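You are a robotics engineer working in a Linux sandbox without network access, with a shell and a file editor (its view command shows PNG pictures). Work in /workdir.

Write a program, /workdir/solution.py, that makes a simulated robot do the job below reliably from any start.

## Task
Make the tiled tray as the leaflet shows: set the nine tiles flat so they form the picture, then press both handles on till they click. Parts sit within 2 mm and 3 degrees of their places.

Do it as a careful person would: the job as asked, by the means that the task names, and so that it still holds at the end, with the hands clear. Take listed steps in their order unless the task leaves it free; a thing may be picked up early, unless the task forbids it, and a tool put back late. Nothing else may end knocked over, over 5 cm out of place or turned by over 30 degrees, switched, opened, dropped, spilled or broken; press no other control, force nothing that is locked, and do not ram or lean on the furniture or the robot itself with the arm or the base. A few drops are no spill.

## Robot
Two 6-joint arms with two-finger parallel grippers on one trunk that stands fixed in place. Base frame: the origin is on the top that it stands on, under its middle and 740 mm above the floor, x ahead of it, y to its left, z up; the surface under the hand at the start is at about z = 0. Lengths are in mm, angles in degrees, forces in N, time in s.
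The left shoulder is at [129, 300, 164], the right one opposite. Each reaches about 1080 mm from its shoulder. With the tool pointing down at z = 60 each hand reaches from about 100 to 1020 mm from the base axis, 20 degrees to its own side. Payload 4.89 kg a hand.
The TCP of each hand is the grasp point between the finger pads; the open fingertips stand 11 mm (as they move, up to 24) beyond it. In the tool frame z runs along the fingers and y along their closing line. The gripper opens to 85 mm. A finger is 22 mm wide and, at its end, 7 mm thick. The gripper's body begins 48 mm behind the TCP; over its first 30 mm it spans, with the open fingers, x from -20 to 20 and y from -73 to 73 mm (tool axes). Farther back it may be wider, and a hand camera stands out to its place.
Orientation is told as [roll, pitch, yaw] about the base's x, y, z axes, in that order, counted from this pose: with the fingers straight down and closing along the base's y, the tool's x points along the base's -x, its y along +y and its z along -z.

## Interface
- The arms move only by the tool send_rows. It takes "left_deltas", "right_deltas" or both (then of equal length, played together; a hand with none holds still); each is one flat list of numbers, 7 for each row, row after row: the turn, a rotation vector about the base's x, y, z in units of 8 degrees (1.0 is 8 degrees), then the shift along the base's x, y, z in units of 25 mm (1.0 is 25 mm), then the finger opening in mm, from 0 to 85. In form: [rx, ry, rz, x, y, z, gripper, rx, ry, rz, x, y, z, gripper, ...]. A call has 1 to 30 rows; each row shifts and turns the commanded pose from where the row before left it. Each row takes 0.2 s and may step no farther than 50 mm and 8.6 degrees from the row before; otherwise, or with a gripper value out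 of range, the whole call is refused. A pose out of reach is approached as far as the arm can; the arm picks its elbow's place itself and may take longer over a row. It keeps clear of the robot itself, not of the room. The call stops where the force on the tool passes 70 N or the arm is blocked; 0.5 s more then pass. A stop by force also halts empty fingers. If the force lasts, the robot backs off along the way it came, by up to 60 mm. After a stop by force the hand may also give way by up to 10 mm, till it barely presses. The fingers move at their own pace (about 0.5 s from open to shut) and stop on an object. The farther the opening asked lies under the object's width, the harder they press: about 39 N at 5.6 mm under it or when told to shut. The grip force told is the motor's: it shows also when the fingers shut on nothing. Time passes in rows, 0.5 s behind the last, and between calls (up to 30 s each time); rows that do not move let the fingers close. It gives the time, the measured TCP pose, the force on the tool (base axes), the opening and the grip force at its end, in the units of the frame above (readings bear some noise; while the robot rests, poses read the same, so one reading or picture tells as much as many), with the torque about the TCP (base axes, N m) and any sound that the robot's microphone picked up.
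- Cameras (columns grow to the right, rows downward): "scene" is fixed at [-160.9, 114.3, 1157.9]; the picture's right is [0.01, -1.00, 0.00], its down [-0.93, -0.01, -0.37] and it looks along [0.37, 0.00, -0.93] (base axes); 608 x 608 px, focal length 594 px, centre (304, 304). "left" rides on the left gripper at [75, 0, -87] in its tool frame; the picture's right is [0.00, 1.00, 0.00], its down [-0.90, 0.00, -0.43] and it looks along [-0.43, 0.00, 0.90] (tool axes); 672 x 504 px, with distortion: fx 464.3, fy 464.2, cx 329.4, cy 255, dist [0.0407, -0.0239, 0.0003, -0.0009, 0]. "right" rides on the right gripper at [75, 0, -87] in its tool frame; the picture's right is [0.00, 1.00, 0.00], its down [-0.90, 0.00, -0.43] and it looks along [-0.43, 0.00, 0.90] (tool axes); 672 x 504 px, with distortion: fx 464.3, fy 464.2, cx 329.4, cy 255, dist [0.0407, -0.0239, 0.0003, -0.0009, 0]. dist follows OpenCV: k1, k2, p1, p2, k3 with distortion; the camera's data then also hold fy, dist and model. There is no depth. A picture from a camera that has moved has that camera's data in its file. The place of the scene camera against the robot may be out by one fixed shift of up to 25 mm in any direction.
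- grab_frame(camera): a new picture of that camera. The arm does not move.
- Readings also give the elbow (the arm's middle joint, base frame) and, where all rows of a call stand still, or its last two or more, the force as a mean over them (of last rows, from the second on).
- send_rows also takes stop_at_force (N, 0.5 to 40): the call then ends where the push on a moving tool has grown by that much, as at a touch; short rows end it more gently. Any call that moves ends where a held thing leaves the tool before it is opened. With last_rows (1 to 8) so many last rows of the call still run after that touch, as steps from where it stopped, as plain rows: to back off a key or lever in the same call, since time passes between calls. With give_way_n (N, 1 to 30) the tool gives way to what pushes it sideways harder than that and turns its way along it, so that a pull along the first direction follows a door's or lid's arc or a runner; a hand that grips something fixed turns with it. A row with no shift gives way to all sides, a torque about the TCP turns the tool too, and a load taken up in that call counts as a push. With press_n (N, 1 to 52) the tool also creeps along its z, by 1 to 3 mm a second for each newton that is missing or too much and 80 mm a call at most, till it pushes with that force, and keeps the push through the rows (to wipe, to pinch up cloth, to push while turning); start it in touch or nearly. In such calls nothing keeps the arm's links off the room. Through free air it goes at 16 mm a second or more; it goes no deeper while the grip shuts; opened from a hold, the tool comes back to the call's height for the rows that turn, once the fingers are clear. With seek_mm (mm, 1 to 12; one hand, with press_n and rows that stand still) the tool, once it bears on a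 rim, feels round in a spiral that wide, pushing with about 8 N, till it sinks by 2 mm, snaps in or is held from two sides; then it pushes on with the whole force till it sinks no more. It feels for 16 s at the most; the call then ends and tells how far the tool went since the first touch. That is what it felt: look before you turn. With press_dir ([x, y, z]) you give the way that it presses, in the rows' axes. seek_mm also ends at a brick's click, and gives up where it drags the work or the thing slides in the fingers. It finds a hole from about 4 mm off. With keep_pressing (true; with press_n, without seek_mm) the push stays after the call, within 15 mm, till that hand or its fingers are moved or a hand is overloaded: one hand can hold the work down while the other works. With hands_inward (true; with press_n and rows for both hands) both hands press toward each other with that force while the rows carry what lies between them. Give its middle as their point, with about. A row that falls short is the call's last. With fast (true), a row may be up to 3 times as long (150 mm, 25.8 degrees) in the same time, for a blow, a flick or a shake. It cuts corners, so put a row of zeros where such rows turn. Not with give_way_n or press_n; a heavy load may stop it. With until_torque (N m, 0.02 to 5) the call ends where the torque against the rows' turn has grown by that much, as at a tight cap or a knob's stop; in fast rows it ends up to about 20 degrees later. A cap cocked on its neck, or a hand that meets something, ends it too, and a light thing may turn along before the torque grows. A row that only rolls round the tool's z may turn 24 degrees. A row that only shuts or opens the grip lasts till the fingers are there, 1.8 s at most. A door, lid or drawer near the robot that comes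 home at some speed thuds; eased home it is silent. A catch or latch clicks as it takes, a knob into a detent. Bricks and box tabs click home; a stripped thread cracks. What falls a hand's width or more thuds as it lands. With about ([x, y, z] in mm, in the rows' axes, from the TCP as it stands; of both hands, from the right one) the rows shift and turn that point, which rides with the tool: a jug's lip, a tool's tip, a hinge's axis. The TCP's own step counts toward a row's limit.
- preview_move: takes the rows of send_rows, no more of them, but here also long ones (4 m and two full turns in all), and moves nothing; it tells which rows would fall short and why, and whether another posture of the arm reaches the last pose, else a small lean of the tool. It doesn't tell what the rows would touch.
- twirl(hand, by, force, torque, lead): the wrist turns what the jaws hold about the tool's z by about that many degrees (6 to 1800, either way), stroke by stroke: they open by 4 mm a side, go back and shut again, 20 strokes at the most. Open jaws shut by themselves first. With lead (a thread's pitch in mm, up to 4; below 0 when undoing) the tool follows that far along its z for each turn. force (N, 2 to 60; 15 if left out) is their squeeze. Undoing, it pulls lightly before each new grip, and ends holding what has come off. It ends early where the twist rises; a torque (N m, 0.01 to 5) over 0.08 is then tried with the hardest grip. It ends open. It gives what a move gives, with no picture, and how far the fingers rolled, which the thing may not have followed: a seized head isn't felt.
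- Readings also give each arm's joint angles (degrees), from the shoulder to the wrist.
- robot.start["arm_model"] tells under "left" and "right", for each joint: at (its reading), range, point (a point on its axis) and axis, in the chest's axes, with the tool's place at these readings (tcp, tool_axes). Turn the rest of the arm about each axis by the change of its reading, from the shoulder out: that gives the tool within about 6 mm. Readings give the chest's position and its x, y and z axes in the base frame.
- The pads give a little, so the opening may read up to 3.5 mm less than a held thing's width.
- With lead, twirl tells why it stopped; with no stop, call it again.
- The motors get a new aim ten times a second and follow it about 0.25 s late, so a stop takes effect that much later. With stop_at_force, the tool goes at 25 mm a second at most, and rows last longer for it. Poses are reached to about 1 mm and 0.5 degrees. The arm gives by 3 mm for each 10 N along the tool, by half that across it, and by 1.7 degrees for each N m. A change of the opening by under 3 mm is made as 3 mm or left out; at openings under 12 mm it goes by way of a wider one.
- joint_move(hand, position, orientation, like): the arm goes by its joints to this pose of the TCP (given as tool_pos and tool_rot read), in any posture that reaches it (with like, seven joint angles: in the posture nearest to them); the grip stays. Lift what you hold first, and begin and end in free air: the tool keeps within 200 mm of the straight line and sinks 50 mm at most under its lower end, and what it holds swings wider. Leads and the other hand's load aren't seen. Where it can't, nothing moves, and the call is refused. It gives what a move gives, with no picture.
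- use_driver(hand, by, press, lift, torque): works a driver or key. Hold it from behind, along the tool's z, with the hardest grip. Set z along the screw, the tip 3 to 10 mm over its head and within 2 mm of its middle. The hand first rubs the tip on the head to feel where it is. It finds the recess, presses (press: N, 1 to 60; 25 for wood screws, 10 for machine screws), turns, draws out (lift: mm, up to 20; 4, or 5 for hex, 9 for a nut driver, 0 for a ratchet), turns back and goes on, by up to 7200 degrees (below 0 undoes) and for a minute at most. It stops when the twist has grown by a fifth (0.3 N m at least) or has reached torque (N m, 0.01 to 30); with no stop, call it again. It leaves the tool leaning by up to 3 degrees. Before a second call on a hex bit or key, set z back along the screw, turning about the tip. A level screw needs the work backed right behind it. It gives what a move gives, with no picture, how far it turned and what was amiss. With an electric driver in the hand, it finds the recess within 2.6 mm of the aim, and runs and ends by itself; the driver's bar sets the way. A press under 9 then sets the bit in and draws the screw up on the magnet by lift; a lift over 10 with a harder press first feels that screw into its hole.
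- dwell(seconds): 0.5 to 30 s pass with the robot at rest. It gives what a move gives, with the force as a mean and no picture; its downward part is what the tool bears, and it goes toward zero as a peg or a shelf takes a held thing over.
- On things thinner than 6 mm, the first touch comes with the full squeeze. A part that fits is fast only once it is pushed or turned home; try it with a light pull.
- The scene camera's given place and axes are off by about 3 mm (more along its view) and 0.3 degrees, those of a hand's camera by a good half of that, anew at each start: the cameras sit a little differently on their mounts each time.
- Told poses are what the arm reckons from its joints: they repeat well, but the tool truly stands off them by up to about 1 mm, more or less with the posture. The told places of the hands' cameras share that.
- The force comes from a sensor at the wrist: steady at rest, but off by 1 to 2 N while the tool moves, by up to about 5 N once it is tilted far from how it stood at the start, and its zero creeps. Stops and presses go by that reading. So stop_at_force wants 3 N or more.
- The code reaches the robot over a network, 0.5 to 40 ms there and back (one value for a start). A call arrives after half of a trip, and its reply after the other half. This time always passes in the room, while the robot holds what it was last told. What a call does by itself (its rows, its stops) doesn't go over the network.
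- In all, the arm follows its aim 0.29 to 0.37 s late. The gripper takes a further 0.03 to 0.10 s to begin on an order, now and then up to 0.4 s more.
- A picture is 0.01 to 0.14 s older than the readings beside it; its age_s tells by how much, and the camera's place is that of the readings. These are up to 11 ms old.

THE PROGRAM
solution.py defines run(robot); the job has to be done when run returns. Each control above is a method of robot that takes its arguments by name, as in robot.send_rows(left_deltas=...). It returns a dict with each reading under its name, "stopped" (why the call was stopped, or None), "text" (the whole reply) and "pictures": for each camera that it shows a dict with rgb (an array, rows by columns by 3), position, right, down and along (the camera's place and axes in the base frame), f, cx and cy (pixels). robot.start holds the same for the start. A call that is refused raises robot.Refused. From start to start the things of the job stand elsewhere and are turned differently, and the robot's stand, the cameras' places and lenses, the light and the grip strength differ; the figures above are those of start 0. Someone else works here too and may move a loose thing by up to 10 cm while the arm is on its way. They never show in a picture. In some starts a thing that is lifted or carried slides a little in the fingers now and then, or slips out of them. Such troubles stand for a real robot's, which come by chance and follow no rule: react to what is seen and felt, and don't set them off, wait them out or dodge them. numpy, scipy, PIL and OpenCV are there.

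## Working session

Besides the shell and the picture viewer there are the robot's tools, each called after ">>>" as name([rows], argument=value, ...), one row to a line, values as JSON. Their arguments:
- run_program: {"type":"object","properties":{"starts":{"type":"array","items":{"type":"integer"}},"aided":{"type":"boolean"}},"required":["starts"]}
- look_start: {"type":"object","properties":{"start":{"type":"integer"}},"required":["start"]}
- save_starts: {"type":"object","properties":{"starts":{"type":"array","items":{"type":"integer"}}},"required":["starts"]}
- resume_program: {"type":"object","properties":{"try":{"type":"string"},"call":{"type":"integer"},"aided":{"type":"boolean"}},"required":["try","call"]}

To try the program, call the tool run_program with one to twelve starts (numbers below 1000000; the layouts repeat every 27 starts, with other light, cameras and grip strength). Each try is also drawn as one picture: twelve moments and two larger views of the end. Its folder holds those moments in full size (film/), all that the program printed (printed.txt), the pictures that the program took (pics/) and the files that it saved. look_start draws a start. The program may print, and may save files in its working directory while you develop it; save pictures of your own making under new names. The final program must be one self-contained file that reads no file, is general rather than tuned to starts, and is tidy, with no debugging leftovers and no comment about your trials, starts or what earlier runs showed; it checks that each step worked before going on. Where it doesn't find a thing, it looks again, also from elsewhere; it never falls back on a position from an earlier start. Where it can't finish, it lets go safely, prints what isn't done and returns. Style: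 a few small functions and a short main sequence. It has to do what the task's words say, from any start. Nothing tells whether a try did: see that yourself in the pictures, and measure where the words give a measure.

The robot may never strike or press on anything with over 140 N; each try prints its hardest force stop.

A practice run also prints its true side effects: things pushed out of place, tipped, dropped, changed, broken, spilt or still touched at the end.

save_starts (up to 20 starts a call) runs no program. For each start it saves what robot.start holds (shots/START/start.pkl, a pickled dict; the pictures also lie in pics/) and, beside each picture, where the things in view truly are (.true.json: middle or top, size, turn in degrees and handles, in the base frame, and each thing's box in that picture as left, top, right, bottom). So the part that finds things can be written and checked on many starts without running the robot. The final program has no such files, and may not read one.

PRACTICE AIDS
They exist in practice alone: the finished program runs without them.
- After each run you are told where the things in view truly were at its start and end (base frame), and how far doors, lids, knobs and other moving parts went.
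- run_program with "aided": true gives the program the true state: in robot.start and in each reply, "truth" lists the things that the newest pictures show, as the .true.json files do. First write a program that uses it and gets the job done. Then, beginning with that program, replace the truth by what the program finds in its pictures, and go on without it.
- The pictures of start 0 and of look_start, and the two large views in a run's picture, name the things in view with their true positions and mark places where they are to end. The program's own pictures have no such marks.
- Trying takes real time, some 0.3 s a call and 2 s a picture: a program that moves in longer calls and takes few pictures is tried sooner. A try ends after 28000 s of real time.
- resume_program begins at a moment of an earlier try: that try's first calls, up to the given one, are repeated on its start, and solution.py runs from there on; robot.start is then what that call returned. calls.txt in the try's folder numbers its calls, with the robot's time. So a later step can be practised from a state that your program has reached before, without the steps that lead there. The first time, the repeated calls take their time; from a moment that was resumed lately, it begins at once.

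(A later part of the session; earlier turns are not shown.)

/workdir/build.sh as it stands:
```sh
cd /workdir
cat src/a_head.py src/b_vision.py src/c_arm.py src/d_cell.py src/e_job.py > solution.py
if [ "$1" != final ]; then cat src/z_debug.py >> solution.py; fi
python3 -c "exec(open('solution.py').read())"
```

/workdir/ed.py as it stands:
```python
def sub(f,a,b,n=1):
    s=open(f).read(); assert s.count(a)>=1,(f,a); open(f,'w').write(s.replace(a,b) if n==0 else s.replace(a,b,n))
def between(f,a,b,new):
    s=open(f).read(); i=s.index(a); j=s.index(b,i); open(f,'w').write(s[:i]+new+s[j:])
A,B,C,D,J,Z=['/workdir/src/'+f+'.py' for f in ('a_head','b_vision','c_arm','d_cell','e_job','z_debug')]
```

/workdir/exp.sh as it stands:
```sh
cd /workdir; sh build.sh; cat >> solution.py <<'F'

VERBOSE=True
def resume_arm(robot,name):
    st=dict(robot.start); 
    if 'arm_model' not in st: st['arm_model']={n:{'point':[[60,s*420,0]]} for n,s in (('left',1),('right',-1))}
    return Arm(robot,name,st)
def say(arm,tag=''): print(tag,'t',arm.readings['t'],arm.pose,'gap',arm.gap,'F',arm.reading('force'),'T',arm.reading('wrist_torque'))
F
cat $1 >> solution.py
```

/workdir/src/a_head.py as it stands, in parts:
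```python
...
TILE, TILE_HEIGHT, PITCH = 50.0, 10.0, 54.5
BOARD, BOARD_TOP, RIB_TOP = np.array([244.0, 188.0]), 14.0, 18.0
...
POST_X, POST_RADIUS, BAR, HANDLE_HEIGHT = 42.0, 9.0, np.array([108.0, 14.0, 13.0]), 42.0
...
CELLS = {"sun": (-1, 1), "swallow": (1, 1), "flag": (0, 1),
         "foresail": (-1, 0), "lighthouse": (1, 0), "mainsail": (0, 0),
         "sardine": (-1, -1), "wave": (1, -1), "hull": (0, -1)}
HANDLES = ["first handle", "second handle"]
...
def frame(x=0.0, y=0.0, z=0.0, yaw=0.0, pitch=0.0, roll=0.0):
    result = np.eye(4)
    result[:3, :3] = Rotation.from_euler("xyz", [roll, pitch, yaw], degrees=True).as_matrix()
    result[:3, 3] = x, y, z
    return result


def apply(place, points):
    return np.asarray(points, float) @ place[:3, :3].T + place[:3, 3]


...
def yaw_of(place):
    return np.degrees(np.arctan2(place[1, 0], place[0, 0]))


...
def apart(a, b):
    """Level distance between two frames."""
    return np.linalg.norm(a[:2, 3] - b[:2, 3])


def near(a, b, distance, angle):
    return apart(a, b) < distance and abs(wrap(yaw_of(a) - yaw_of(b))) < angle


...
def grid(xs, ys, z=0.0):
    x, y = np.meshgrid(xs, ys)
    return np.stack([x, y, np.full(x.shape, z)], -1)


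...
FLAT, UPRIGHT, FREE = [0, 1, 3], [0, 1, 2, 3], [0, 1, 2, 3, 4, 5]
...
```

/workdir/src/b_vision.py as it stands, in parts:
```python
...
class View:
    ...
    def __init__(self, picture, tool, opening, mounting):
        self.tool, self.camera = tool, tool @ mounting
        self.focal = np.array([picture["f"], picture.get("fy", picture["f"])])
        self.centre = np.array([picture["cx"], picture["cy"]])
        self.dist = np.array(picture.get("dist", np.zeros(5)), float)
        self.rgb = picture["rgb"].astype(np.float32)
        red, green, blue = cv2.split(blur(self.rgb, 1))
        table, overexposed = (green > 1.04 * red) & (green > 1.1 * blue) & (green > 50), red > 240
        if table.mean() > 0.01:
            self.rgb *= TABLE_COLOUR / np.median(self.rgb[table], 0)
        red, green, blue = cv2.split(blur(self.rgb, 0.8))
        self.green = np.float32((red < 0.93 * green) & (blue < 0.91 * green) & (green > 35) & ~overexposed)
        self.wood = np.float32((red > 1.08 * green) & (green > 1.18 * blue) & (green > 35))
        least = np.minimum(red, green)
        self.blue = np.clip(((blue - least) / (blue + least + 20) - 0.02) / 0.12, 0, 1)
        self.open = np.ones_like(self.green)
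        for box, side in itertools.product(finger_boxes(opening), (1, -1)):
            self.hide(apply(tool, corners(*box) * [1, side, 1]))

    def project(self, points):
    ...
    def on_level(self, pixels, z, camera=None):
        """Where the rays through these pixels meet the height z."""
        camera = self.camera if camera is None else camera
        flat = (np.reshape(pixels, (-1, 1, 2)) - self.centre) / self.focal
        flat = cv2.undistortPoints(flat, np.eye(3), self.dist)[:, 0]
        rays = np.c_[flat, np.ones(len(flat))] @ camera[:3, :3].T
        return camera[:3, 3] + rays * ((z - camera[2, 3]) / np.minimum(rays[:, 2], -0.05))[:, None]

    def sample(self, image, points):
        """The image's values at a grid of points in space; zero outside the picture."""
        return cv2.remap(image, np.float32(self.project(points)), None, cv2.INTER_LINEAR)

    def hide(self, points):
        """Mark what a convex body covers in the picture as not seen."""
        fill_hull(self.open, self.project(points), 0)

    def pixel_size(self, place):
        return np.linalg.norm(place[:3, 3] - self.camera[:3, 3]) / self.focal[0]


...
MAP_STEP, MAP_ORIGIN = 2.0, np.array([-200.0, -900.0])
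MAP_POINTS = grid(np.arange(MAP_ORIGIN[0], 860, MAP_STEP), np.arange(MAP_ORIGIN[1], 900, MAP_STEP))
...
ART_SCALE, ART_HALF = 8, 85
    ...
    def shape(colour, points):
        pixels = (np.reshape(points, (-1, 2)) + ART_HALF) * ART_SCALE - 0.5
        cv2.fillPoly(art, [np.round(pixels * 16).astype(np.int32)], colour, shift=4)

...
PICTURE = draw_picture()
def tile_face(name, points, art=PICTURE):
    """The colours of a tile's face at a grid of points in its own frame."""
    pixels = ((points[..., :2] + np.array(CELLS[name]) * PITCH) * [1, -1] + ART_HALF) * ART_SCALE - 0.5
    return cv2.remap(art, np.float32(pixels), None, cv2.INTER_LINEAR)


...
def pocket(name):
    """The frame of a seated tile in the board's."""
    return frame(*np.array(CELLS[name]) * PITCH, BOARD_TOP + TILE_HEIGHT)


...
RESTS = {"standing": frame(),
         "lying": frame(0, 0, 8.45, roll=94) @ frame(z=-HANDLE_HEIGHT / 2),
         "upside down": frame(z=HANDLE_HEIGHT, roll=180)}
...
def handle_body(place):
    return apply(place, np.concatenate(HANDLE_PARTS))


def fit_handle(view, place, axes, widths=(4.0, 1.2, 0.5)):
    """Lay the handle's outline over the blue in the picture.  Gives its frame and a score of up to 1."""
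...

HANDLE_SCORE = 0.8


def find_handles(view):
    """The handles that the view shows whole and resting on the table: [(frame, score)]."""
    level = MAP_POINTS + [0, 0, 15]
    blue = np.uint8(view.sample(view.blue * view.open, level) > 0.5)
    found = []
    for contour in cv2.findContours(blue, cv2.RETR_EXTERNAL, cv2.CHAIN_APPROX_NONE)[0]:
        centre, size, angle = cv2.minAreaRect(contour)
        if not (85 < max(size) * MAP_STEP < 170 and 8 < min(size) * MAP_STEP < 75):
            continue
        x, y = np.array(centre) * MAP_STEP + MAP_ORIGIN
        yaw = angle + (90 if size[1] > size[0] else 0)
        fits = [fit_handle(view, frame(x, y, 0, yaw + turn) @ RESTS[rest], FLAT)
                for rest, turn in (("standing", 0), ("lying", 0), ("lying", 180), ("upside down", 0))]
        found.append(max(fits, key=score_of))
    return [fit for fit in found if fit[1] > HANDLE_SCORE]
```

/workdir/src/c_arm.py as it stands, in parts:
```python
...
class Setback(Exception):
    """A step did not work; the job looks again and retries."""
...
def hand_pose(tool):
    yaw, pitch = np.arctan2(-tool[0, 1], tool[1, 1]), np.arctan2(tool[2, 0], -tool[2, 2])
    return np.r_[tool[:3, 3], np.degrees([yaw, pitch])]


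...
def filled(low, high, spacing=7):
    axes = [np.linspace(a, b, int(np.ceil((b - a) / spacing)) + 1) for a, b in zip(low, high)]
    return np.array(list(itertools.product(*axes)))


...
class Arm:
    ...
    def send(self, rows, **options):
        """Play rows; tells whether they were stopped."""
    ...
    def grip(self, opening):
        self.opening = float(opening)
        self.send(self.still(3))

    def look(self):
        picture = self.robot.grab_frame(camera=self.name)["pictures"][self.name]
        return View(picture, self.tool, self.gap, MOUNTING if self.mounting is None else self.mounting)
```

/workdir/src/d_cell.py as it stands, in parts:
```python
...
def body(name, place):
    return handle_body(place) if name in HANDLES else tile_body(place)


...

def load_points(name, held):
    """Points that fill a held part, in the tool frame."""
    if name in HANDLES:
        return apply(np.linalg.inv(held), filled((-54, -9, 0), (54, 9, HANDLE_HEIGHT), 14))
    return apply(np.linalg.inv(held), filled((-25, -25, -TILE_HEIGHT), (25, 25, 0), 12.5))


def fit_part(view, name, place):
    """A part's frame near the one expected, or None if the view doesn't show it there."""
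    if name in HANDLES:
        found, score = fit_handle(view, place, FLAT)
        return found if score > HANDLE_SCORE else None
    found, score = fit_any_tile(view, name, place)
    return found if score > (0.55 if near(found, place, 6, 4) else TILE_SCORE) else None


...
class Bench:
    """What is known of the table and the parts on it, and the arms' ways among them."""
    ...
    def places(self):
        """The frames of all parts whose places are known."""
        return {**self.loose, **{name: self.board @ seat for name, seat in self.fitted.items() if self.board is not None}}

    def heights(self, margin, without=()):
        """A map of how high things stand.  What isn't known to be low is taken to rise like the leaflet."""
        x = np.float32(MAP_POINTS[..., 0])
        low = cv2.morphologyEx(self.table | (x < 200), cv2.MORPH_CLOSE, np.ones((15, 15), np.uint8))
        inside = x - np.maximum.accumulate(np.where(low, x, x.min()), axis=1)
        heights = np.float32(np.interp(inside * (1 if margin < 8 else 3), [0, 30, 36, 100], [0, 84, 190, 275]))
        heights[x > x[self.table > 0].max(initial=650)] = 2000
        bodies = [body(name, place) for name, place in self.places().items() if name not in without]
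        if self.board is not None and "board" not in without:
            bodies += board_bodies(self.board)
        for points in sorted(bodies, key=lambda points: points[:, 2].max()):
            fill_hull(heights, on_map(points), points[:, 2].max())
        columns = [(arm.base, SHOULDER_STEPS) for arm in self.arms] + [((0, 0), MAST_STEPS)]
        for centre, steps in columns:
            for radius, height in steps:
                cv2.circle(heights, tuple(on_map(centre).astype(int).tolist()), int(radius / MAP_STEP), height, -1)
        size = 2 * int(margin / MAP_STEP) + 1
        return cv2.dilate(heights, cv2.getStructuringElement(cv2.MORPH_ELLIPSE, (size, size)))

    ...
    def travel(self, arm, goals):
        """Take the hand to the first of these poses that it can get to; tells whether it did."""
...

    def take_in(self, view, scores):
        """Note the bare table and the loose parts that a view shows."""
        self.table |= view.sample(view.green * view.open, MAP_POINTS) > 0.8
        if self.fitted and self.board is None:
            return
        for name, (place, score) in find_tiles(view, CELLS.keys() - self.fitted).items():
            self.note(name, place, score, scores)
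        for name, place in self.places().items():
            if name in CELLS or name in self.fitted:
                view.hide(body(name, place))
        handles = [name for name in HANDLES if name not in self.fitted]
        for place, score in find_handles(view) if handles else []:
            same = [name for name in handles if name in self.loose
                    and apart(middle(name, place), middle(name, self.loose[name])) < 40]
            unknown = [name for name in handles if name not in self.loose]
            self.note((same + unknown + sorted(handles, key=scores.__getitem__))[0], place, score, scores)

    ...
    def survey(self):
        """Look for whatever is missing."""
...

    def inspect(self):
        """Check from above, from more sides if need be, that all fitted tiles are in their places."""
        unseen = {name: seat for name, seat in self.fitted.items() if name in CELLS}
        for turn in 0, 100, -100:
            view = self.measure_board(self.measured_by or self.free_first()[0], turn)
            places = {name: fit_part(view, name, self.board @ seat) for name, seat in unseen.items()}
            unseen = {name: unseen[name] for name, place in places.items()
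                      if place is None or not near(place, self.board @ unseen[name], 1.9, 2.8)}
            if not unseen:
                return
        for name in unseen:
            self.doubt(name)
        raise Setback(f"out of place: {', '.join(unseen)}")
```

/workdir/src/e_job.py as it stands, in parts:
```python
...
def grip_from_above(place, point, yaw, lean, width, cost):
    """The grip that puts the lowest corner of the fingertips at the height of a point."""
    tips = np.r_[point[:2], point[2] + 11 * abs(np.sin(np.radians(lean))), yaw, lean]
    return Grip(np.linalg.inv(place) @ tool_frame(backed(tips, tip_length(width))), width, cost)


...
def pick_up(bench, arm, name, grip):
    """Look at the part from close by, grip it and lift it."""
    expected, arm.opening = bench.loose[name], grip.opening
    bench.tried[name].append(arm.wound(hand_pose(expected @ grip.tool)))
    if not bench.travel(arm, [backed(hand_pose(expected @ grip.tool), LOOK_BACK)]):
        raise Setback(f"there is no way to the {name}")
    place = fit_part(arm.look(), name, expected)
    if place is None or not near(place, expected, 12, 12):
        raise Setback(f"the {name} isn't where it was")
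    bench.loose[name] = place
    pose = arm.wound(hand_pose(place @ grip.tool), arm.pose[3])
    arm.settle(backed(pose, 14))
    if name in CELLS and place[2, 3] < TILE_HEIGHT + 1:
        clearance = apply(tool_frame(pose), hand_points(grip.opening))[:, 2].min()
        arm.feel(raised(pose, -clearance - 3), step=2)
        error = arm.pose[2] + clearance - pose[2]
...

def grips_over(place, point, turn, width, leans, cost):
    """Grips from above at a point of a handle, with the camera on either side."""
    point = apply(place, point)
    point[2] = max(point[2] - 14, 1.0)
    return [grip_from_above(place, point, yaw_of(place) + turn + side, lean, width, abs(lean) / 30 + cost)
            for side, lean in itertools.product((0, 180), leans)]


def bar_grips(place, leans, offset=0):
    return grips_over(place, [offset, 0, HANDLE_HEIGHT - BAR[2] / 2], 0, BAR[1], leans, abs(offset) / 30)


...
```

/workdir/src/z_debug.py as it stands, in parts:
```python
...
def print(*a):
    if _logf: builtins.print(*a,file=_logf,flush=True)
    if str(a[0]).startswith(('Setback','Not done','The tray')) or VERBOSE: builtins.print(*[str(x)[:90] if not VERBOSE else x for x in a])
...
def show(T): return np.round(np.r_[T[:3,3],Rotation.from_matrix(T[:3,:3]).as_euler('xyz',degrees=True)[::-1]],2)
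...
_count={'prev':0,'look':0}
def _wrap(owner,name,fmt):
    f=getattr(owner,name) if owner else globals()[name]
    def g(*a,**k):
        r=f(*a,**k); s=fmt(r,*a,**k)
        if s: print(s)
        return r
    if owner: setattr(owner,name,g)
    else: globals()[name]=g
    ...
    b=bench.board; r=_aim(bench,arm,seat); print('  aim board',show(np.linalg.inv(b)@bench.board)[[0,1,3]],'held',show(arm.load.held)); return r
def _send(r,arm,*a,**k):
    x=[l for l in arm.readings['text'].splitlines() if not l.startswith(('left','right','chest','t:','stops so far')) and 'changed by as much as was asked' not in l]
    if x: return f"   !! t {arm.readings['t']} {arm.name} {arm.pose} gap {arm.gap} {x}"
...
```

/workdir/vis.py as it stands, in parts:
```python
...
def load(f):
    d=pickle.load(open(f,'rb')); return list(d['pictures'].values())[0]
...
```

View /workdir/pics/a.png

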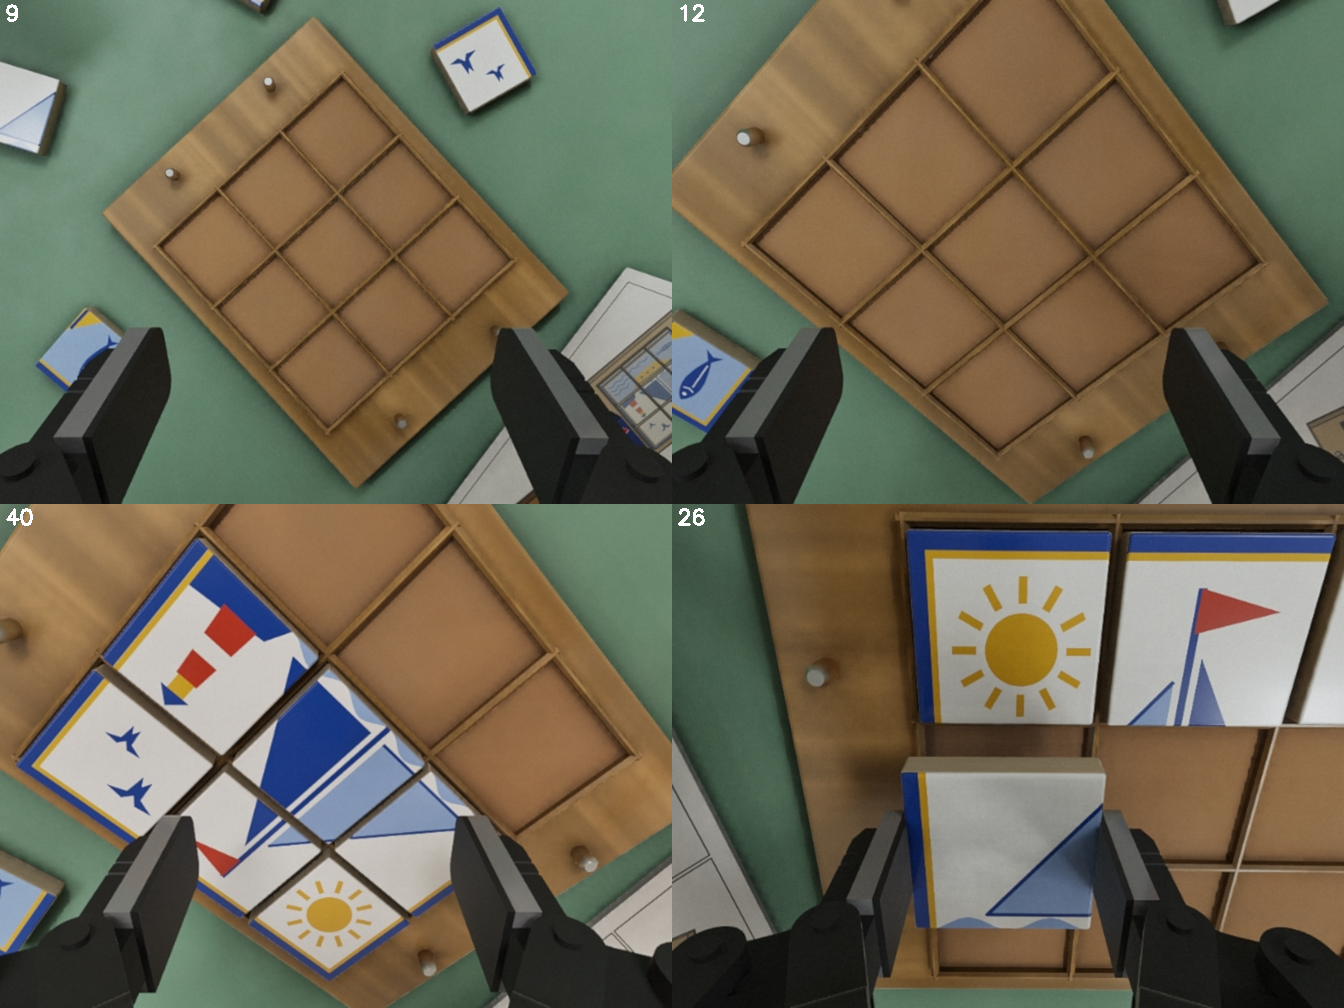

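```bash
cd /workdir && for s in 100 102 106 107 108; do echo "=== $s"; grep -n -B7 -A7 "^Setback" runs/030_start$s/log.txt | grep -vE "^[0-9]+-   (first|second|sun|swallow|flag|foresail|lighthouse|mainsail|sardine|wave|hull)" | cut -c1-170; done
```

```text
=== 100
72-plan sardine: none previews 57 looks 41 t 385.9 cpu 57
73-plan sardine: left pick [ 219.27 -396.01   23.64 -132.5   -15.  ] put [ 366.38 -116.02   23.64  -47.71  -15.  ] previews 59 looks 41 t 385.9 cpu 59
74-    fit sardine look 42 [-0.27 -1.19  0.   -0.29  0.    0.  ] 0.92
75-  picked sardine gap 49.9 dz [-0.   -0.14  0.66]
76-plan sardine: right pick [ 370.   -120.     21.5   -47.71    0.  ] put [ 116.65 -137.9    35.5  -173.17    0.  ] previews 64 looks 42 t 425.8 cpu 61
77-  board by right [ 177.59 -185.59    0.    -82.38    0.      0.  ] look 43
78-    fit sardine look 44 [1.44 0.72 0.   0.72 0.   0.  ] 0.97
79:Setback: the fingers didn't close on the sardine
80-survey: looks 45 board [ 177.59 -185.59    0.    -82.38    0.      0.  ] missing []
86-  board by right [ 177.99 -185.85    0.    -82.31    0.      0.  ] look 46
--
179-plan second handle: left pick [340.   180.    45.46  -4.28   0.  ] put [ 192.07 -291.64   59.46 -172.34    0.  ] previews 133 looks 68 t 758.6 cpu 78
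180-  board by left [ 177.11 -185.61    0.    -83.17    0.      0.  ] look 69
181-    fit second handle look 70 [-0.11 -0.69  0.   -0.68  0.    0.  ] 0.97
182-  SHARE [np.float32(0.89), np.float32(0.91), np.float32(0.91)]
183-  picked second handle gap 13.9 dz [ 0.09  0.   -0.06]
184-  aim board [ 0.02  1.16 -0.  ] held [  0.09   0.    45.4    0.     0.   180.  ]
185-  TOP [ 3.42  0.03 23.2  -0.33  0.  ]
186:Setback: the second handle has moved in the fingers
187-survey: looks 73 board [ 178.26 -185.5     0.    -83.17    0.      0.  ] missing []
189-  board by left [ 177.27 -186.19    0.    -83.21    0.      0.  ] look 74
190-    fit sun look 74 [-0.24 -0.4   0.    0.18  0.    0.  ] 0.96
191-    fit swallow look 74 [0.4  0.26 0.   0.1  0.   0.  ] 0.94
192-    fit flag look 74 [-0.46 -0.03  0.   -0.26  0.    0.  ] 0.95
193-    fit foresail look 74 [-0.21  0.46  0.    0.09  0.    0.  ] 0.94
=== 102
99-  aim board [0. 0. 0.] held [  -0.06   -0.45   11.8   -89.76   -0.   -180.  ]
100-  DOWN True [-0.31  0.28  9.3   0.04 -0.3 ] [ 0.  -0.6  1.3]
101-  TAMP hull True [-0.25  0.65  3.84 -0.02  0.  ]
102-  TAMP hull True [-0.25  0.85  3.94  0.08 -0.1 ]
103-  TAMP hull True [ 0.75  0.15  0.24 -0.42 -0.1 ]
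104-    fit hull look 50 [-0.98  2.21  0.   -0.21  0.    0.  ] 0.96
105-  SEAT [-0.98  2.21  0.   -0.21  0.    0.  ]
106:Setback: the hull isn't in its pocket
107-survey: looks 51 board [ 226.07 -210.92    0.    -65.58    0.      0.  ] missing []
111-  board by left [ 227.59 -210.4     0.    -65.59    0.      0.  ] look 52
112-    fit sun look 52 [-0.27  0.03  0.   -0.23  0.    0.  ] 0.96
113-    fit swallow look 52 [ 0.23  0.28  0.   -0.31  0.    0.  ] 0.95
=== 106
65-  picked mainsail gap 50.0 dz [0.   0.34 0.6 ]
66-  INHAND [(array([-0.13,  0.28,  0.28, -0.22,  0.2 ,  0.73]), 0.958)]
67-  aim board [ 0.  0. -0.] held [  0.12   0.    12.1  -89.73  -0.   180.  ]
68-  DOWN True [ 0.11 -0.96  9.2   0.25  0.1 ] [-0.1  0.   0.5]
69-  TAMP mainsail True [ 1.09  0.03  0.14  0.02 -0.2 ]
70-    fit mainsail look 40 [-1.28  1.7   0.   -0.6   0.    0.  ] 0.99
71-  SEAT [-1.28  1.7   0.   -0.6   0.    0.  ]
72:Setback: the mainsail isn't in its pocket
73-survey: looks 41 board [ 322.51  -29.03    0.   -175.92    0.      0.  ] missing []
=== 107
13-plan sun: left pick [ 402.36 -283.64   21.5   -45.41    0.  ] put [347.5  11.5  35.5  90.    0. ] previews 12 looks 8 t 92.0 cpu 50
14-calibrated left [-1.38  0.43 -1.91 -0.17  0.19  0.04] board [289.8  -42.49   0.   -88.91   0.     0.  ]
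15-  board by left [289.98 -42.72   0.   -88.93   0.     0.  ] look 15
16-    fit sun look 16 [ 2.05 -0.02  0.    0.32  0.    0.  ] 0.96
17:Setback: the fingers didn't close on the sun
18-survey: looks 17 board [289.98 -42.72   0.   -88.93   0.     0.  ] missing []
=== 108
111-    fit wave look 51 [ 0.47  0.11  0.   -0.1   0.    0.  ] 0.97
112-    fit hull look 51 [-0.25 -0.5   0.    0.18  0.    0.  ] 0.96
113-plan first handle: left pick [ 173.16 -286.84   28.6   178.9   -24.  ] put [  88.78  -98.31   20.1  -143.37   70.  ] previews 108 looks 51 t 501.6 cpu 77
114-    fit first handle look 52 [ 2.69 -0.01 -0.18 -0.02  0.27 -0.  ] 0.96
115-  SHARE [np.float32(0.96), np.float32(0.83), np.float32(0.7)]
116-  picked first handle gap 17.9 dz [0.   0.21 0.25]
117-   !! t 523.6 left [ 178.4  -270.2    51.5  -164.88   16.3 ] gap 10.2 ['stopped in row 8 (left hand): the held thing left the tool; the commanded pose is now the meas
118:Setback: the left arm fell short: stopped in row 8 (left hand): the held thing left the tool; the commanded pose is now the measured one
119-survey: looks 54 board [336.8  -23.54   0.   178.81   0.     0.  ] missing []
122-  board by left [336.59 -22.97   0.   179.11   0.     0.  ] look 55
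123-    fit sun look 55 [-0.29 -0.23  0.   -0.02  0.    0.  ] 0.96
124-    fit swallow look 55 [-0.38  0.5   0.   -0.04  0.    0.  ] 0.96
125-    fit flag look 55 [-0.57 -0.35  0.   -0.04  0.    0.  ] 0.97
```

```bash
cd /workdir && for d in runs/0[2-3]*_start*; do f=$d/log.txt; [ -f $f ] || f=$d/printed.txt; grep -B6 -E "^   !!.*left the tool" $f | grep -E "^plan|left the tool|picked|aim" | cut -c1-150 | sed "s|^|$d |"; done; echo; cat runs/0[2-3]*_start*/log.txt | grep -c picked; cat runs/0[2-3]*_start*/log.txt | grep "picked" | grep -c handle; cat runs/0[2-3]*_start*/log.txt | grep "^Setback" | sed -E 's/(sun|swallow|flag|foresail|lighthouse|mainsail|sardine|wave|hull)/TILE/; s/(first|second) handle/HANDLE/; s/row [0-9]+/row/; s/(left|right) (arm|hand)/ARM/g' | cut -c1-100 | sort | uniq -c | sort -rn
```

```text
runs/020_start12 plan sun: left pick [283.38 -15.01  25.5  -61.03   0.  ] put [386.28 244.57  39.5   -3.     0.  ] previews 16 looks 11 t 100.5 cpu 41
runs/020_start12   picked sun gap 49.9 dz [-0.   -0.49  0.2 ]
runs/020_start12    !! t 146.7 left [368.1 152.9  62.  -23.5   0. ] gap 41.9 ['stopped in row 7 (left hand): the held thing left the tool; the commanded pose is now th
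runs/020_start3 plan flag: right pick [224.65  83.4   25.5   25.02   0.  ] put [ 398.78 -124.18   39.5   -91.      0.  ] previews 30 looks 21 t 192.2 cpu 44
runs/020_start3   picked flag gap 50.0 dz [ 0.46 -0.    0.5 ]
runs/020_start3    !! t 208.2 right [311.9   4.4  59.2 -23.2   0.1] gap 42.1 ['stopped in row 8 (right hand): the held thing left the tool; the commanded pose is now 
runs/020_start3 plan foresail: left pick [ 179.26 -222.67   25.5    -5.13    0.  ] put [345.03 -68.75  39.5  178.95   0.  ] previews 42 looks 27 t 258.2 cpu 46
runs/020_start3    !! t 306.1 left [ 176.  -222.8   55.2   -4.7    0. ] gap 42.1 ['stopped in row 5 (left hand): the held thing left the tool; the commanded pose is n
runs/020_start3 plan wave: left pick [326.71 165.87  25.5   -9.96   0.  ] put [ 288.66 -177.89   39.5    -1.21    0.  ] previews 108 looks 50 t 474.5 cpu 54
runs/020_start3    !! t 488.2 left [326.7 167.1  56.   -9.7  -0.1] gap 42.1 ['stopped in row 4 (left hand): the held thing left the tool; the commanded pose is now th
runs/020_start3 plan hull: right pick [ 393.79 -426.98   27.3   -44.02    0.  ] put [ 289.05 -122.52   41.3    -0.84    0.  ] previews 119 looks 56 t 541.3 cpu 57
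runs/020_start3    !! t 563.7 right [ 393.4 -425.3   57.6  -44.5    0.1] gap 42.4 ['stopped in row 5 (right hand): the held thing left the tool; the commanded pose is
runs/020_start3 plan first handle: right pick [ 257.28 -499.48   28.6    78.57  -24.  ] put [ 239.33 -607.3    20.1  -144.79   70.  ] previews 144 looks 64 t 608.8 cp
runs/020_start3   picked first handle gap 18.1 dz [0.   0.21 0.21]
runs/020_start3    !! t 630.3 right [ 150.2  -548.6    46.9  -107.04   54.2 ] gap 10.5 ['stopped in row 1 (right hand): the held thing left the tool; the commanded po
runs/020_start3 plan first handle: right pick [ 391.29 -671.09   28.6   -11.28  -24.  ] put [ 239.33 -607.3    20.1  -144.79   70.  ] previews 176 looks 69 t 671.9 cp
runs/020_start3   picked first handle gap 18.1 dz [ 0.   -0.76 -0.75]
runs/020_start3    !! t 688.0 right [ 381.1  -667.9   183.    -10.34  -24.3 ] gap 9.2 ['stopped in row 4 (right hand): the held thing left the tool; the commanded pos
runs/020_start5 plan lighthouse: left pick [113.97 -34.95  27.3  -36.57   0.  ] put [ 302.62 -170.45   41.3    90.4     0.  ] previews 48 looks 34 t 300.6 cpu 46
runs/020_start5   picked lighthouse gap 49.9 dz [1.07 0.   0.2 ]
runs/020_start5    !! t 319.6 left [ 293.9 -167.4   66.    85.3    0.2] gap 42.2 ['stopped in row 19 (left hand): the held thing left the tool; the commanded pose is 
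runs/021_start1 plan first handle: right pick [ 345.96 -248.29   28.6   -59.57  -24.  ] put [ 272.81 -241.96   20.1    78.6    70.  ] previews 129 looks 53 t 516.2 cp
runs/021_start1   picked first handle gap 18.0 dz [0.   0.54 0.53]
runs/021_start1    !! t 538.3 right [ 198.7  -194.     47.8    51.77   51.8 ] gap 9.9 ['stopped in row 22 (right hand): the held thing left the tool; the commanded po
runs/021_start3 plan wave: left pick [325.98 166.34  21.5   -9.94   0.  ] put [ 288.16 -177.41   35.5    -1.05    0.  ] previews 152 looks 47 t 453.8 cpu 62
runs/021_start3   picked wave gap 50.0 dz [0.  0.5 0.7]
runs/021_start3    !! t 468.2 left [314.6 -86.7  58.   -3.2  -0.1] gap 42.1 ['stopped in row 8 (left hand): the held thing left the tool; the commanded pose is now th
runs/021_start4 plan sardine: left pick [ 220.61 -273.6    21.5   -69.87    0.  ] put [ 187.11 -138.64   35.5    77.65    0.  ] previews 106 looks 43 t 404.4 cpu 58
runs/021_start4   picked sardine gap 50.1 dz [-0.   -0.04 -0.5 ]
runs/021_start4    !! t 428.6 left [ 210.1 -231.5   53.8  -22.    -0.3] gap 42.3 ['stopped in row 8 (left hand): the held thing left the tool; the commanded pose is n
runs/023_start1    !! t 586.5 left [ 126.3  -280.4    53.4    -8.54   14.  ] gap 10.3 ['stopped in row 2 (left hand): the held thing left the tool; the commanded pose
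runs/024_start1 plan mainsail: left pick [444.07 362.53  21.5   -2.26   0.  ] put [320.69  50.33  35.5  175.32   0.  ] previews 58 looks 37 t 356.1 cpu 53
runs/024_start1    !! t 376.9 left [443.1 362.4  51.6  -2.1  -0.2] gap 42.0 ['stopped in row 4 (left hand): the held thing left the tool; the commanded pose is now th
runs/024_start1 plan mainsail: left pick [443.21 362.98  21.5   87.32   0.  ] put [320.12  50.2   35.5  -94.76   0.  ] previews 64 looks 41 t 387.2 cpu 55
runs/024_start1   picked mainsail gap 49.9 dz [ 0.    0.27 -0.1 ]
runs/024_start1    !! t 404.1 left [435.9 272.9  54.   36.9  -0.4] gap 42.0 ['stopped in row 9 (left hand): the held thing left the tool; the commanded pose is now th
runs/025_start15 plan wave: right pick [ 455.29 -129.74   21.5     1.96    0.  ] put [241.64 -87.03  35.5   -0.14   0.  ] previews 62 looks 43 t 408.3 cpu 62
runs/025_start15    !! t 422.6 right [ 456.  -130.7   51.     2.2   -0.1] gap 42.0 ['stopped in row 4 (right hand): the held thing left the tool; the commanded pose is
runs/025_start15 plan wave: right pick [ 453.78 -130.12   21.5     1.58    0.  ] put [242.11 -86.83  35.5   -0.18   0.  ] previews 67 looks 46 t 432.0 cpu 63
runs/025_start15   picked wave gap 50.0 dz [ 0.    0.31 -0.3 ]
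runs/025_start15    !! t 445.3 right [312.2 -91.2  57.1   0.2  -0.1] gap 42.4 ['stopped in row 6 (right hand): the held thing left the tool; the commanded pose is now 
runs/026_start19 plan first handle: right pick [ 435.87 -584.51   28.6     6.12  -24.  ] put [ 265.63 -555.83   20.1  -133.33   70.  ] previews 84 looks 54 t 577.3 cpu
runs/026_start19   picked first handle gap 18.0 dz [ 0.    0.55 -0.75]
runs/026_start19    !! t 593.7 right [ 361.2  -618.9    54.3    -9.72  -13.1 ] gap 10.0 ['stopped in row 5 (right hand): the held thing left the tool; the commanded po
runs/026_start19 plan first handle: right pick [ 310.   -570.     45.46  -43.33    0.  ] put [ 163.49  -79.63   59.46 -172.16    0.  ] previews 95 looks 59 t 642.0 cpu
runs/026_start19   picked first handle gap 14.0 dz [ 0.25  0.   -0.16]
runs/026_start19    !! t 657.2 right [ 355.6 -483.7   77.    -0.5   -0.1] gap 5.6 ['stopped in row 7 (right hand): the held thing left the tool; the commanded pose is 
runs/026_start22 plan first handle: right pick [ 464.76 -366.42   28.6   -56.54  -24.  ] put [ 386.19 -276.01   20.1   -71.79   70.  ] previews 179 looks 100 t 1047.8 
runs/026_start22    !! t 1064.5 right [ 457.3 -358.1   55.9  -56.8  -24.2] gap 9.9 ['stopped in row 4 (right hand): the held thing left the tool; the commanded pose is
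runs/029_start19 plan lighthouse: left pick [259.84   4.6   21.5   38.88   0.  ] put [ 185.56 -239.68   35.5     7.77    0.  ] previews 48 looks 34 t 314.2 cpu 53
runs/029_start19   picked lighthouse gap 50.0 dz [-0.   -0.38 -0.3 ]
runs/029_start19    !! t 341.1 left [ 201.3 -185.9   58.9   14.5    0.1] gap 42.0 ['stopped in row 6 (left hand): the held thing left the tool; the commanded pose is n
runs/029_start19 plan lighthouse: left pick [ 203.24  -63.61   48.11 -133.52   -8.96] put [ 173.47 -218.41   38.8  -167.97    0.  ] previews 85 looks 56 t 493.0 cpu 81
runs/029_start19    !! t 503.8 left [ 203.9   -64.     49.7  -133.32   -9.1 ] gap 43.2 ['stopped in row 3 (left hand): the held thing left the tool; the commanded pose
runs/029_start19 plan first handle: right pick [ 436.09 -583.7    28.6     6.11  -24.  ] put [ 333.3  -328.68   20.1   -77.61   70.  ] previews 126 looks 79 t 782.7 cp
runs/029_start19    !! t 798.0 right [ 427.5  -585.3    56.5     6.98  -24.  ] gap 10.0 ['stopped in row 5 (right hand): the held thing left the tool; the commanded po
runs/030_start105   picked mainsail gap 49.9 dz [-0.33  0.   -0.14]
runs/030_start105 plan mainsail: right pick [130.   -90.    21.5    9.63   0.  ] put [297.05  67.97  35.5  -89.78   0.  ] previews 202 looks 43 t 458.9 cpu 71
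runs/030_start105   picked mainsail gap 49.9 dz [-0.13  0.    0.5 ]
runs/030_start105    !! t 479.6 right [275.3  51.7  59.3 -78.6  -0.3] gap 42.0 ['stopped in row 15 (right hand): the held thing left the tool; the commanded pose is now
runs/030_start108 plan first handle: left pick [ 173.16 -286.84   28.6   178.9   -24.  ] put [  88.78  -98.31   20.1  -143.37   70.  ] previews 108 looks 51 t 501.6 cpu
runs/030_start108   picked first handle gap 17.9 dz [0.   0.21 0.25]
runs/030_start108    !! t 523.6 left [ 178.4  -270.2    51.5  -164.88   16.3 ] gap 10.2 ['stopped in row 8 (left hand): the held thing left the tool; the commanded pose

500
151
     15 Setback: no arm can take the HANDLE
     12 Setback: the fingers didn't close on the TILE
      9 Setback: the ARM fell short: stopped in row (ARM): the held thing left the tool; the commanded pose 
      7 Setback: the TILE isn't where it was
      6 Setback: the fingers didn't come down beside the TILE
      3 Setback: the TILE isn't in its pocket
      3 Setback: the HANDLE isn't where it was
      3 Setback: the HANDLE has moved in the fingers
      2 Setback: the fingers didn't come down beside the HANDLE
      2 Setback: the TILE isn't to be seen
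      1 Setback: the fingers didn't close on the HANDLE
      1 Setback: the board isn't where it was
      1 Setback: the ARM fell short: out of its reach
```

```bash
cd /workdir && cat > /tmp/e.py <<'E'
exec(open('/workdir/ed.py').read())
sub(B,"""        least = np.minimum(red, green)
        self.blue = np.clip(((blue - least) / (blue + least + 20) - 0.02) / 0.12, 0, 1)
""","""        least = np.minimum(red, green)
        self.blueness = (blue - least) / (blue + least + 20)
        self.blue = np.clip((self.blueness - 0.02) / 0.12, 0, 1)
""")
between(B,"HANDLE_SCORE = 0.8","\n\n\ndef find_handles","HANDLE_SCORE = 0.8")
s=open(B).read(); i=s.index("HANDLE_SCORE = 0.8")
open(B,'w').write(s[:i]+'''HANDLE_SCORE = 0.8


def disc_kernel(diameter):
    return cv2.getStructuringElement(cv2.MORPH_ELLIPSE, (int(diameter) | 1,) * 2)


NAVY = cv2.dilate(cv2.morphologyEx(np.float32(PICTURE[..., 0] < 110), cv2.MORPH_OPEN, disc_kernel(3 * ART_SCALE)),
                  disc_kernel(4 * ART_SCALE))


def discount_picture(view, board):
    """Keep the blues of the tiles in the board from being taken for a handle's."""
    pixels = grid(*map(np.arange, view.blue.shape[::-1]))
    points = apply(np.linalg.inv(board), view.on_level(pixels[..., :2], BOARD_TOP + TILE_HEIGHT)).reshape(pixels.shape)
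    inside = abs(points[..., :2]).max(-1) < 1.5 * PITCH
    deep = np.clip((view.blueness - 0.26) / 0.08, 0, 1)
    view.blue[inside] = cv2.morphologyEx(deep, cv2.MORPH_OPEN, disc_kernel(3.5 / view.pixel_size(board)))[inside]
    view.open[inside] *= 1 - tile_face("mainsail", points, NAVY)[inside]


def fit_any_handle(view, places):
    """The best fit from several frames, at their heights and tilts unless the picture clearly shows others."""
    fits = sorted((fit_handle(view, place, FLAT) for place in places), key=score_of, reverse=True)
    if 0.4 < fits[0][1] < 0.88:
        free, score = max((fit_handle(view, place, FREE) for place, _ in fits[:3]), key=score_of)
        if score > fits[0][1] + 0.06 and -5 < handle_body(free)[:, 2].min() < 30:
            return free, score
    return fits[0]


def find_handles(view, board):
    """The handles that the view shows on the table or on the board: [(frame, score)]."""
    blue = np.uint8(view.sample(view.blue * view.open, MAP_POINTS + [0, 0, 15]) > 0.5)
    unseen = view.sample(view.open, MAP_POINTS + [0, 0, 15]) < 0.5
    blue |= cv2.morphologyEx(blue, cv2.MORPH_CLOSE, disc_kernel(15)) & unseen
    found = []
    for contour in cv2.findContours(blue, cv2.RETR_EXTERNAL, cv2.CHAIN_APPROX_NONE)[0]:
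        centre, size, angle = cv2.minAreaRect(contour)
        if not (70 < max(size) * MAP_STEP < 170 and 8 < min(size) * MAP_STEP < 75):
            continue
        pixel = view.project(np.r_[np.array(centre) * MAP_STEP + MAP_ORIGIN, 15])
        yaw, levels = angle + (90 if size[1] > size[0] else 0), [0]
        if board is not None and apart(frame(*view.on_level(pixel, 15)[0]), board) < 190:
            levels += [BOARD_TOP + TILE_HEIGHT]
        found.append(fit_any_handle(view, [
            frame(*view.on_level(pixel, level + 15)[0, :2], level, yaw + turn) @ RESTS[rest] for level in levels
            for rest, turn in (("standing", 0), ("lying", 0), ("lying", 180), ("upside down", 0))]))
    return [fit for fit in found if fit[1] > HANDLE_SCORE]


''')
sub(D,"""        for name, place in self.places().items():
            if name in CELLS or name in self.fitted:
                view.hide(body(name, place))
        handles = [name for name in HANDLES if name not in self.fitted]
        for place, score in find_handles(view) if handles else []:
""","""        handles = [name for name in HANDLES if name not in self.fitted]
        for place, score in find_handles(self.bare(view), self.board) if handles else []:
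""")
sub(D,"""    def take_in(self, view, scores):""",'''    def bare(self, view):
        """The view without the blue of all that is known not to be a loose handle."""
        if self.fitted:
            discount_picture(view, self.board)
        for name, place in self.places().items():
            if (name in CELLS) != (name in self.fitted):
                view.hide(body(name, place))
        return view

    def take_in(self, view, scores):''')
sub(D,"""        found, score = fit_handle(view, place, FLAT)
        return found if""","""        found, score = fit_any_handle(view, [place])
        return found if""")
sub(D,"""        unseen = {name: seat for name, seat in self.fitted.items() if name in CELLS}
""","""        unseen = {name: seat for name, seat in self.fitted.items() if name in CELLS and not self.covered(seat)}
""")
sub(D,"""    def inspect(self):""",'''    def covered(self, seat):
        """Whether a loose part lies on a fitted tile."""
        points = [apply(np.linalg.inv(self.board @ seat) @ place, part_points(name)) for name, place in self.loose.items()]
        return any((abs(some[:, :2]).max(1) < TILE / 2).any() for some in points)

    def inspect(self):''')
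between(D,"def load_points(","def fit_part(",'''def part_points(name):
    """Points that fill a part, in its own frame."""
    if name in HANDLES:
        return filled((-54, -9, 0), (54, 9, HANDLE_HEIGHT), 14)
    return filled((-25, -25, -TILE_HEIGHT), (25, 25, 0), 12.5)


def load_points(name, held):
    return apply(np.linalg.inv(held), part_points(name))


''')
sub(D,"""        size = 2 * int(margin / MAP_STEP) + 1
        return cv2.dilate(heights, cv2.getStructuringElement(cv2.MORPH_ELLIPSE, (size, size)))""","""        return cv2.dilate(heights, disc_kernel(2 * int(margin / MAP_STEP)))""")
sub(J,"""    place = fit_part(arm.look(), name, expected)
    if place is None or not near(place, expected, 12, 12):""","""    place = fit_part(arm.look() if name in CELLS else bench.bare(arm.look()), name, expected)
    if place is None or not near(place, expected, 12, 12):""")
between(J,"def grips_over(","def bar_grips(",'''def grips_over(place, point, turn, width, leans, cost):
    """Grips from above at a point of a handle, best deep and upright, with the camera on either side."""
    x, y, z = apply(place, point)
    return [grip_from_above(place, [x, y, max(z - depth, 1)], yaw_of(place) + turn + side, lean, width,
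                            cost + abs(lean) / 30 + (14 - depth) / 3)
            for side, lean, depth in itertools.product((0, 180), leans, (14, 6, 3) if z > 10 else [14])]


''')
sub(Z,"""def _send(""","""_wrap(None,'find_handles',lambda r,*a: r and f"    handles look {_count['look']} {[(show(p),round(s,2)) for p,s in r]}")
def _send(""")
E
python3 /tmp/e.py; sh build.sh; grep -n "501\.\|^ *3[0-9][0-9] " runs/030_start108/calls.txt | head -5; grep -nE " (49[5-9]|50[0-3])\.[0-9]" runs/030_start108/calls.txt | cut -c1-150 | head -20; head -5 runs/030_start108/calls.txt | cut -c1-200; grep -n "handle" runs/030_start108/log.txt | tail -22 | cut -c1-170
```

```text
300:300 434.5 s preview_move
301:301 434.5 s preview_move
302:302 438.7 s send_rows
303:303 438.7 s grab_frame
304:304 440.3 s send_rows
341:341 499.2 s send_rows
342:342 501.6 s send_rows
343:343 501.8 s preview_move
344:344 501.8 s preview_move
345:345 502.0 s preview_move
1 1.0 s send_rows
2 2.6 s send_rows
3 4.0 s send_rows
4 5.2 s send_rows
5 5.3 s preview_move
5:   first handle [ 150.9  -328.41    9.91   88.9    -0.     94.  ]
10:   second handle [313.71 322.51   9.91  23.89  -0.    94.  ]
113:plan first handle: left pick [ 173.16 -286.84   28.6   178.9   -24.  ] put [  88.78  -98.31   20.1  -143.37   70.  ] previews 108 looks 51 t 501.6 cpu 77
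114:    fit first handle look 52 [ 2.69 -0.01 -0.18 -0.02  0.27 -0.  ] 0.96
116:  picked first handle gap 17.9 dz [0.   0.21 0.25]
120:   second handle [313.71 322.51   9.91  23.89  -0.    94.  ]
121:   first handle [ 173.55 -328.78    9.91  100.84    0.     94.  ]
132:plan first handle: left pick [ 202.52 -366.     28.6  -169.16  -24.  ] put [ 141.04 -105.25   20.1  -140.67   70.  ] previews 124 looks 55 t 536.4 cpu 82
133:    fit first handle look 56 [ 0.82 -0.06 -0.93  0.   -0.02 -0.  ] 0.95
135:  picked first handle gap 17.9 dz [ 0.   -0.52 -0.18]
146:plan first handle: left pick [130.   -60.    45.46 -50.67   0.  ] put [229.6  -21.92  59.46  89.19   0.  ] previews 129 looks 58 t 567.6 cpu 83
147:    fit first handle look 59 [-0.11 -0.31  0.    0.66  0.    0.  ] 0.98
149:  picked first handle gap 14.1 dz [-0.02  0.    0.34]
167:plan second handle: left pick [360.8  319.9   28.6  113.89 -24.  ] put [319.53 185.37  20.1   32.45  70.  ] previews 135 looks 62 t 616.0 cpu 86
168:    fit second handle look 63 [-1.35 -0.03 -0.49 -0.03  0.42 -0.  ] 0.83
170:  picked second handle gap 17.9 dz [ 0.    0.37 -0.46]
181:plan second handle: left pick [280.   210.    45.46 -57.55   0.  ] put [443.68 -24.69  59.46 -90.88   0.  ] previews 140 looks 65 t 647.6 cpu 87
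182:    fit second handle look 66 [1.4  1.37 0.   1.12 0.   0.  ] 0.98
184:  picked second handle gap 14.1 dz [ 0.01 -0.   -0.16]
```

```bash
cd /workdir && sed -i 's/(14, 6, 3) if z > 10 else \[14\]/(14, 8, 3, 0) if z > 10 else [14]/' src/e_job.py && cat > x6.py <<'E'
VERBOSE=False
ATTEMPTS=60
_rng=np.random.default_rng(SEED); _drops=[0]
_run=run
def run(robot):
    if 'arm_model' not in robot.start: robot.start['arm_model']={n:{'point':[[60,s*420,0]]} for n,s in (('left',1),('right',-1))}
    _run(robot)
_survey=Bench.survey
def _s(b):
    first=b.board is None and not b.fitted
    _survey(b)
    if first:
        for n in CELLS:
            if n in b.loose and near(b.loose[n],b.board@pocket(n),12,10): del b.loose[n]; b.fitted[n]=pocket(n)
        print('assumed fitted',list(b.fitted))
Bench.survey=_s
_aim2=take_aim
def take_aim(bench,arm,seat):
    if arm.load.name in HANDLES and _drops[0]<DROPS:
        _drops[0]+=1
        x,y,z,yaw=_rng.uniform([-125,-100,39,-40],[125,100,60,40])
        if _rng.random()<.4: x,y,yaw=seat[0,3]+_rng.normal()*8,_rng.normal()*8,_rng.normal()*8; z=39
        goal=bench.board@frame(x,y,z,yaw_of(seat)+yaw)
        bench.travel(arm,[hand_pose(goal@arm.load.held)])
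        print('Setback: DROP',_drops[0],show(np.linalg.inv(bench.board)@arm.carried),'look',_count['look'])
        t=arm.opening; arm.opening=60.; arm.send([[0,0,0,*(_rng.normal(size=2)*.3),0,60.]]*3); arm.grip(t)
        raise Setback('slipped out')
    return _aim2(bench,arm,seat)
E
(echo "SEED=1; DROPS=8"; cat x6.py) > /tmp/x.py; sh exp.sh /tmp/x.py
```

```text
(no output)
```

>>> resume_program(try="030_start108", call=342)

```text
start 108: the program crashed; ended at 603 s after 52 calls; force stops 0; side effects: none; picture: runs/031_start108/film.png
truly, at the start (base frame, mm): oak board middle [337.0, -23.0, 12.0], turned 179.0 degrees; sun tile middle [260.0, -336.0, 5.0], turned -121.0 degrees; flag tile middle [441.0, 246.0, 5.0], turned 43.0 degrees; swallow tile middle [313.0, 134.0, 5.0], turned 76.0 degrees; foresail tile middle [122.0, -108.0, 5.0], turned 29.0 degrees; mainsail tile middle [147.0, 169.0, 5.0], turned 3.0 degrees; lighthouse tile middle [157.0, 70.0, 5.0], turned -75.0 degrees; sardine tile middle [277.0, -188.0, 5.0], turned 95.0 degrees; hull tile middle [264.0, -478.0, 5.0], turned -86.0 degrees; tray handle middle [322.0, 303.0, 8.0], turned -66.0 degrees; tray handle middle [172.0, -326.0, 8.0], turned -1.0 degrees; grout box middle [692.0, 457.0, 85.0], turned -86.0 degrees; leaflet middle [605.0, -83.0, 133.0], turned -81.0 degrees
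truly, at the end (base frame, mm): oak board middle [337.0, -23.0, 12.0], turned 179.0 degrees; sun tile middle [390.0, -78.0, 19.0], turned 179.0 degrees; flag tile middle [336.0, -77.0, 19.0], turned 179.0 degrees; swallow tile middle [282.0, -77.0, 19.0], turned 179.0 degrees; foresail tile middle [390.0, -25.0, 19.0], turned 179.0 degrees; mainsail tile middle [337.0, -23.0, 19.0], turned 179.0 degrees; lighthouse tile middle [283.0, -22.0, 19.0], turned 179.0 degrees; sardine tile middle [392.0, 30.0, 19.0], turned 179.0 degrees; hull tile middle [338.0, 31.0, 19.0], turned 179.0 degrees; wave tile middle [283.0, 32.0, 19.0], turned 179.0 degrees; tray handle middle [322.0, 303.0, 8.0], turned -66.0 degrees; tray handle middle [172.0, -326.0, 8.0], turned -1.0 degrees; leaflet middle [605.0, -83.0, 133.0], turned -81.0 degrees
Traceback (most recent call last):
  File "solution.py", line 1583, in run
    _run(robot)
    ~~~~^^^^^^^
  File "solution.py", line 1502, in run
    if attempt(advance, bench, name):
       ~~~~~~~^^^^^^^^^^^^^^^^^^^^^^
  File "solution.py", line 1453, in attempt
    step(*arguments)
    ~~~~^^^^^^^^^^^^
  File "solution.py", line 1488, in advance
    set_tile(bench, name)
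    ~~~~~~~~^^^^^^^^^^^^^
  File "solution.py", line 1303, in set_tile
    if near(bench.loose[name], bench.board @ seat, 4, 6):
            ~~~~~~~~~~~^^^^^^
KeyError: 'sun'
```

```bash
cd /workdir && cat >> x6.py <<'E'
_advance=advance
def advance(bench,name):
    if bench.board is None and not bench.fitted: return bench.survey()
    return _advance(bench,name)
E
(echo "SEED=1; DROPS=8"; cat x6.py) > /tmp/x.py; sh exp.sh /tmp/x.py
```

```text
(no output)
```

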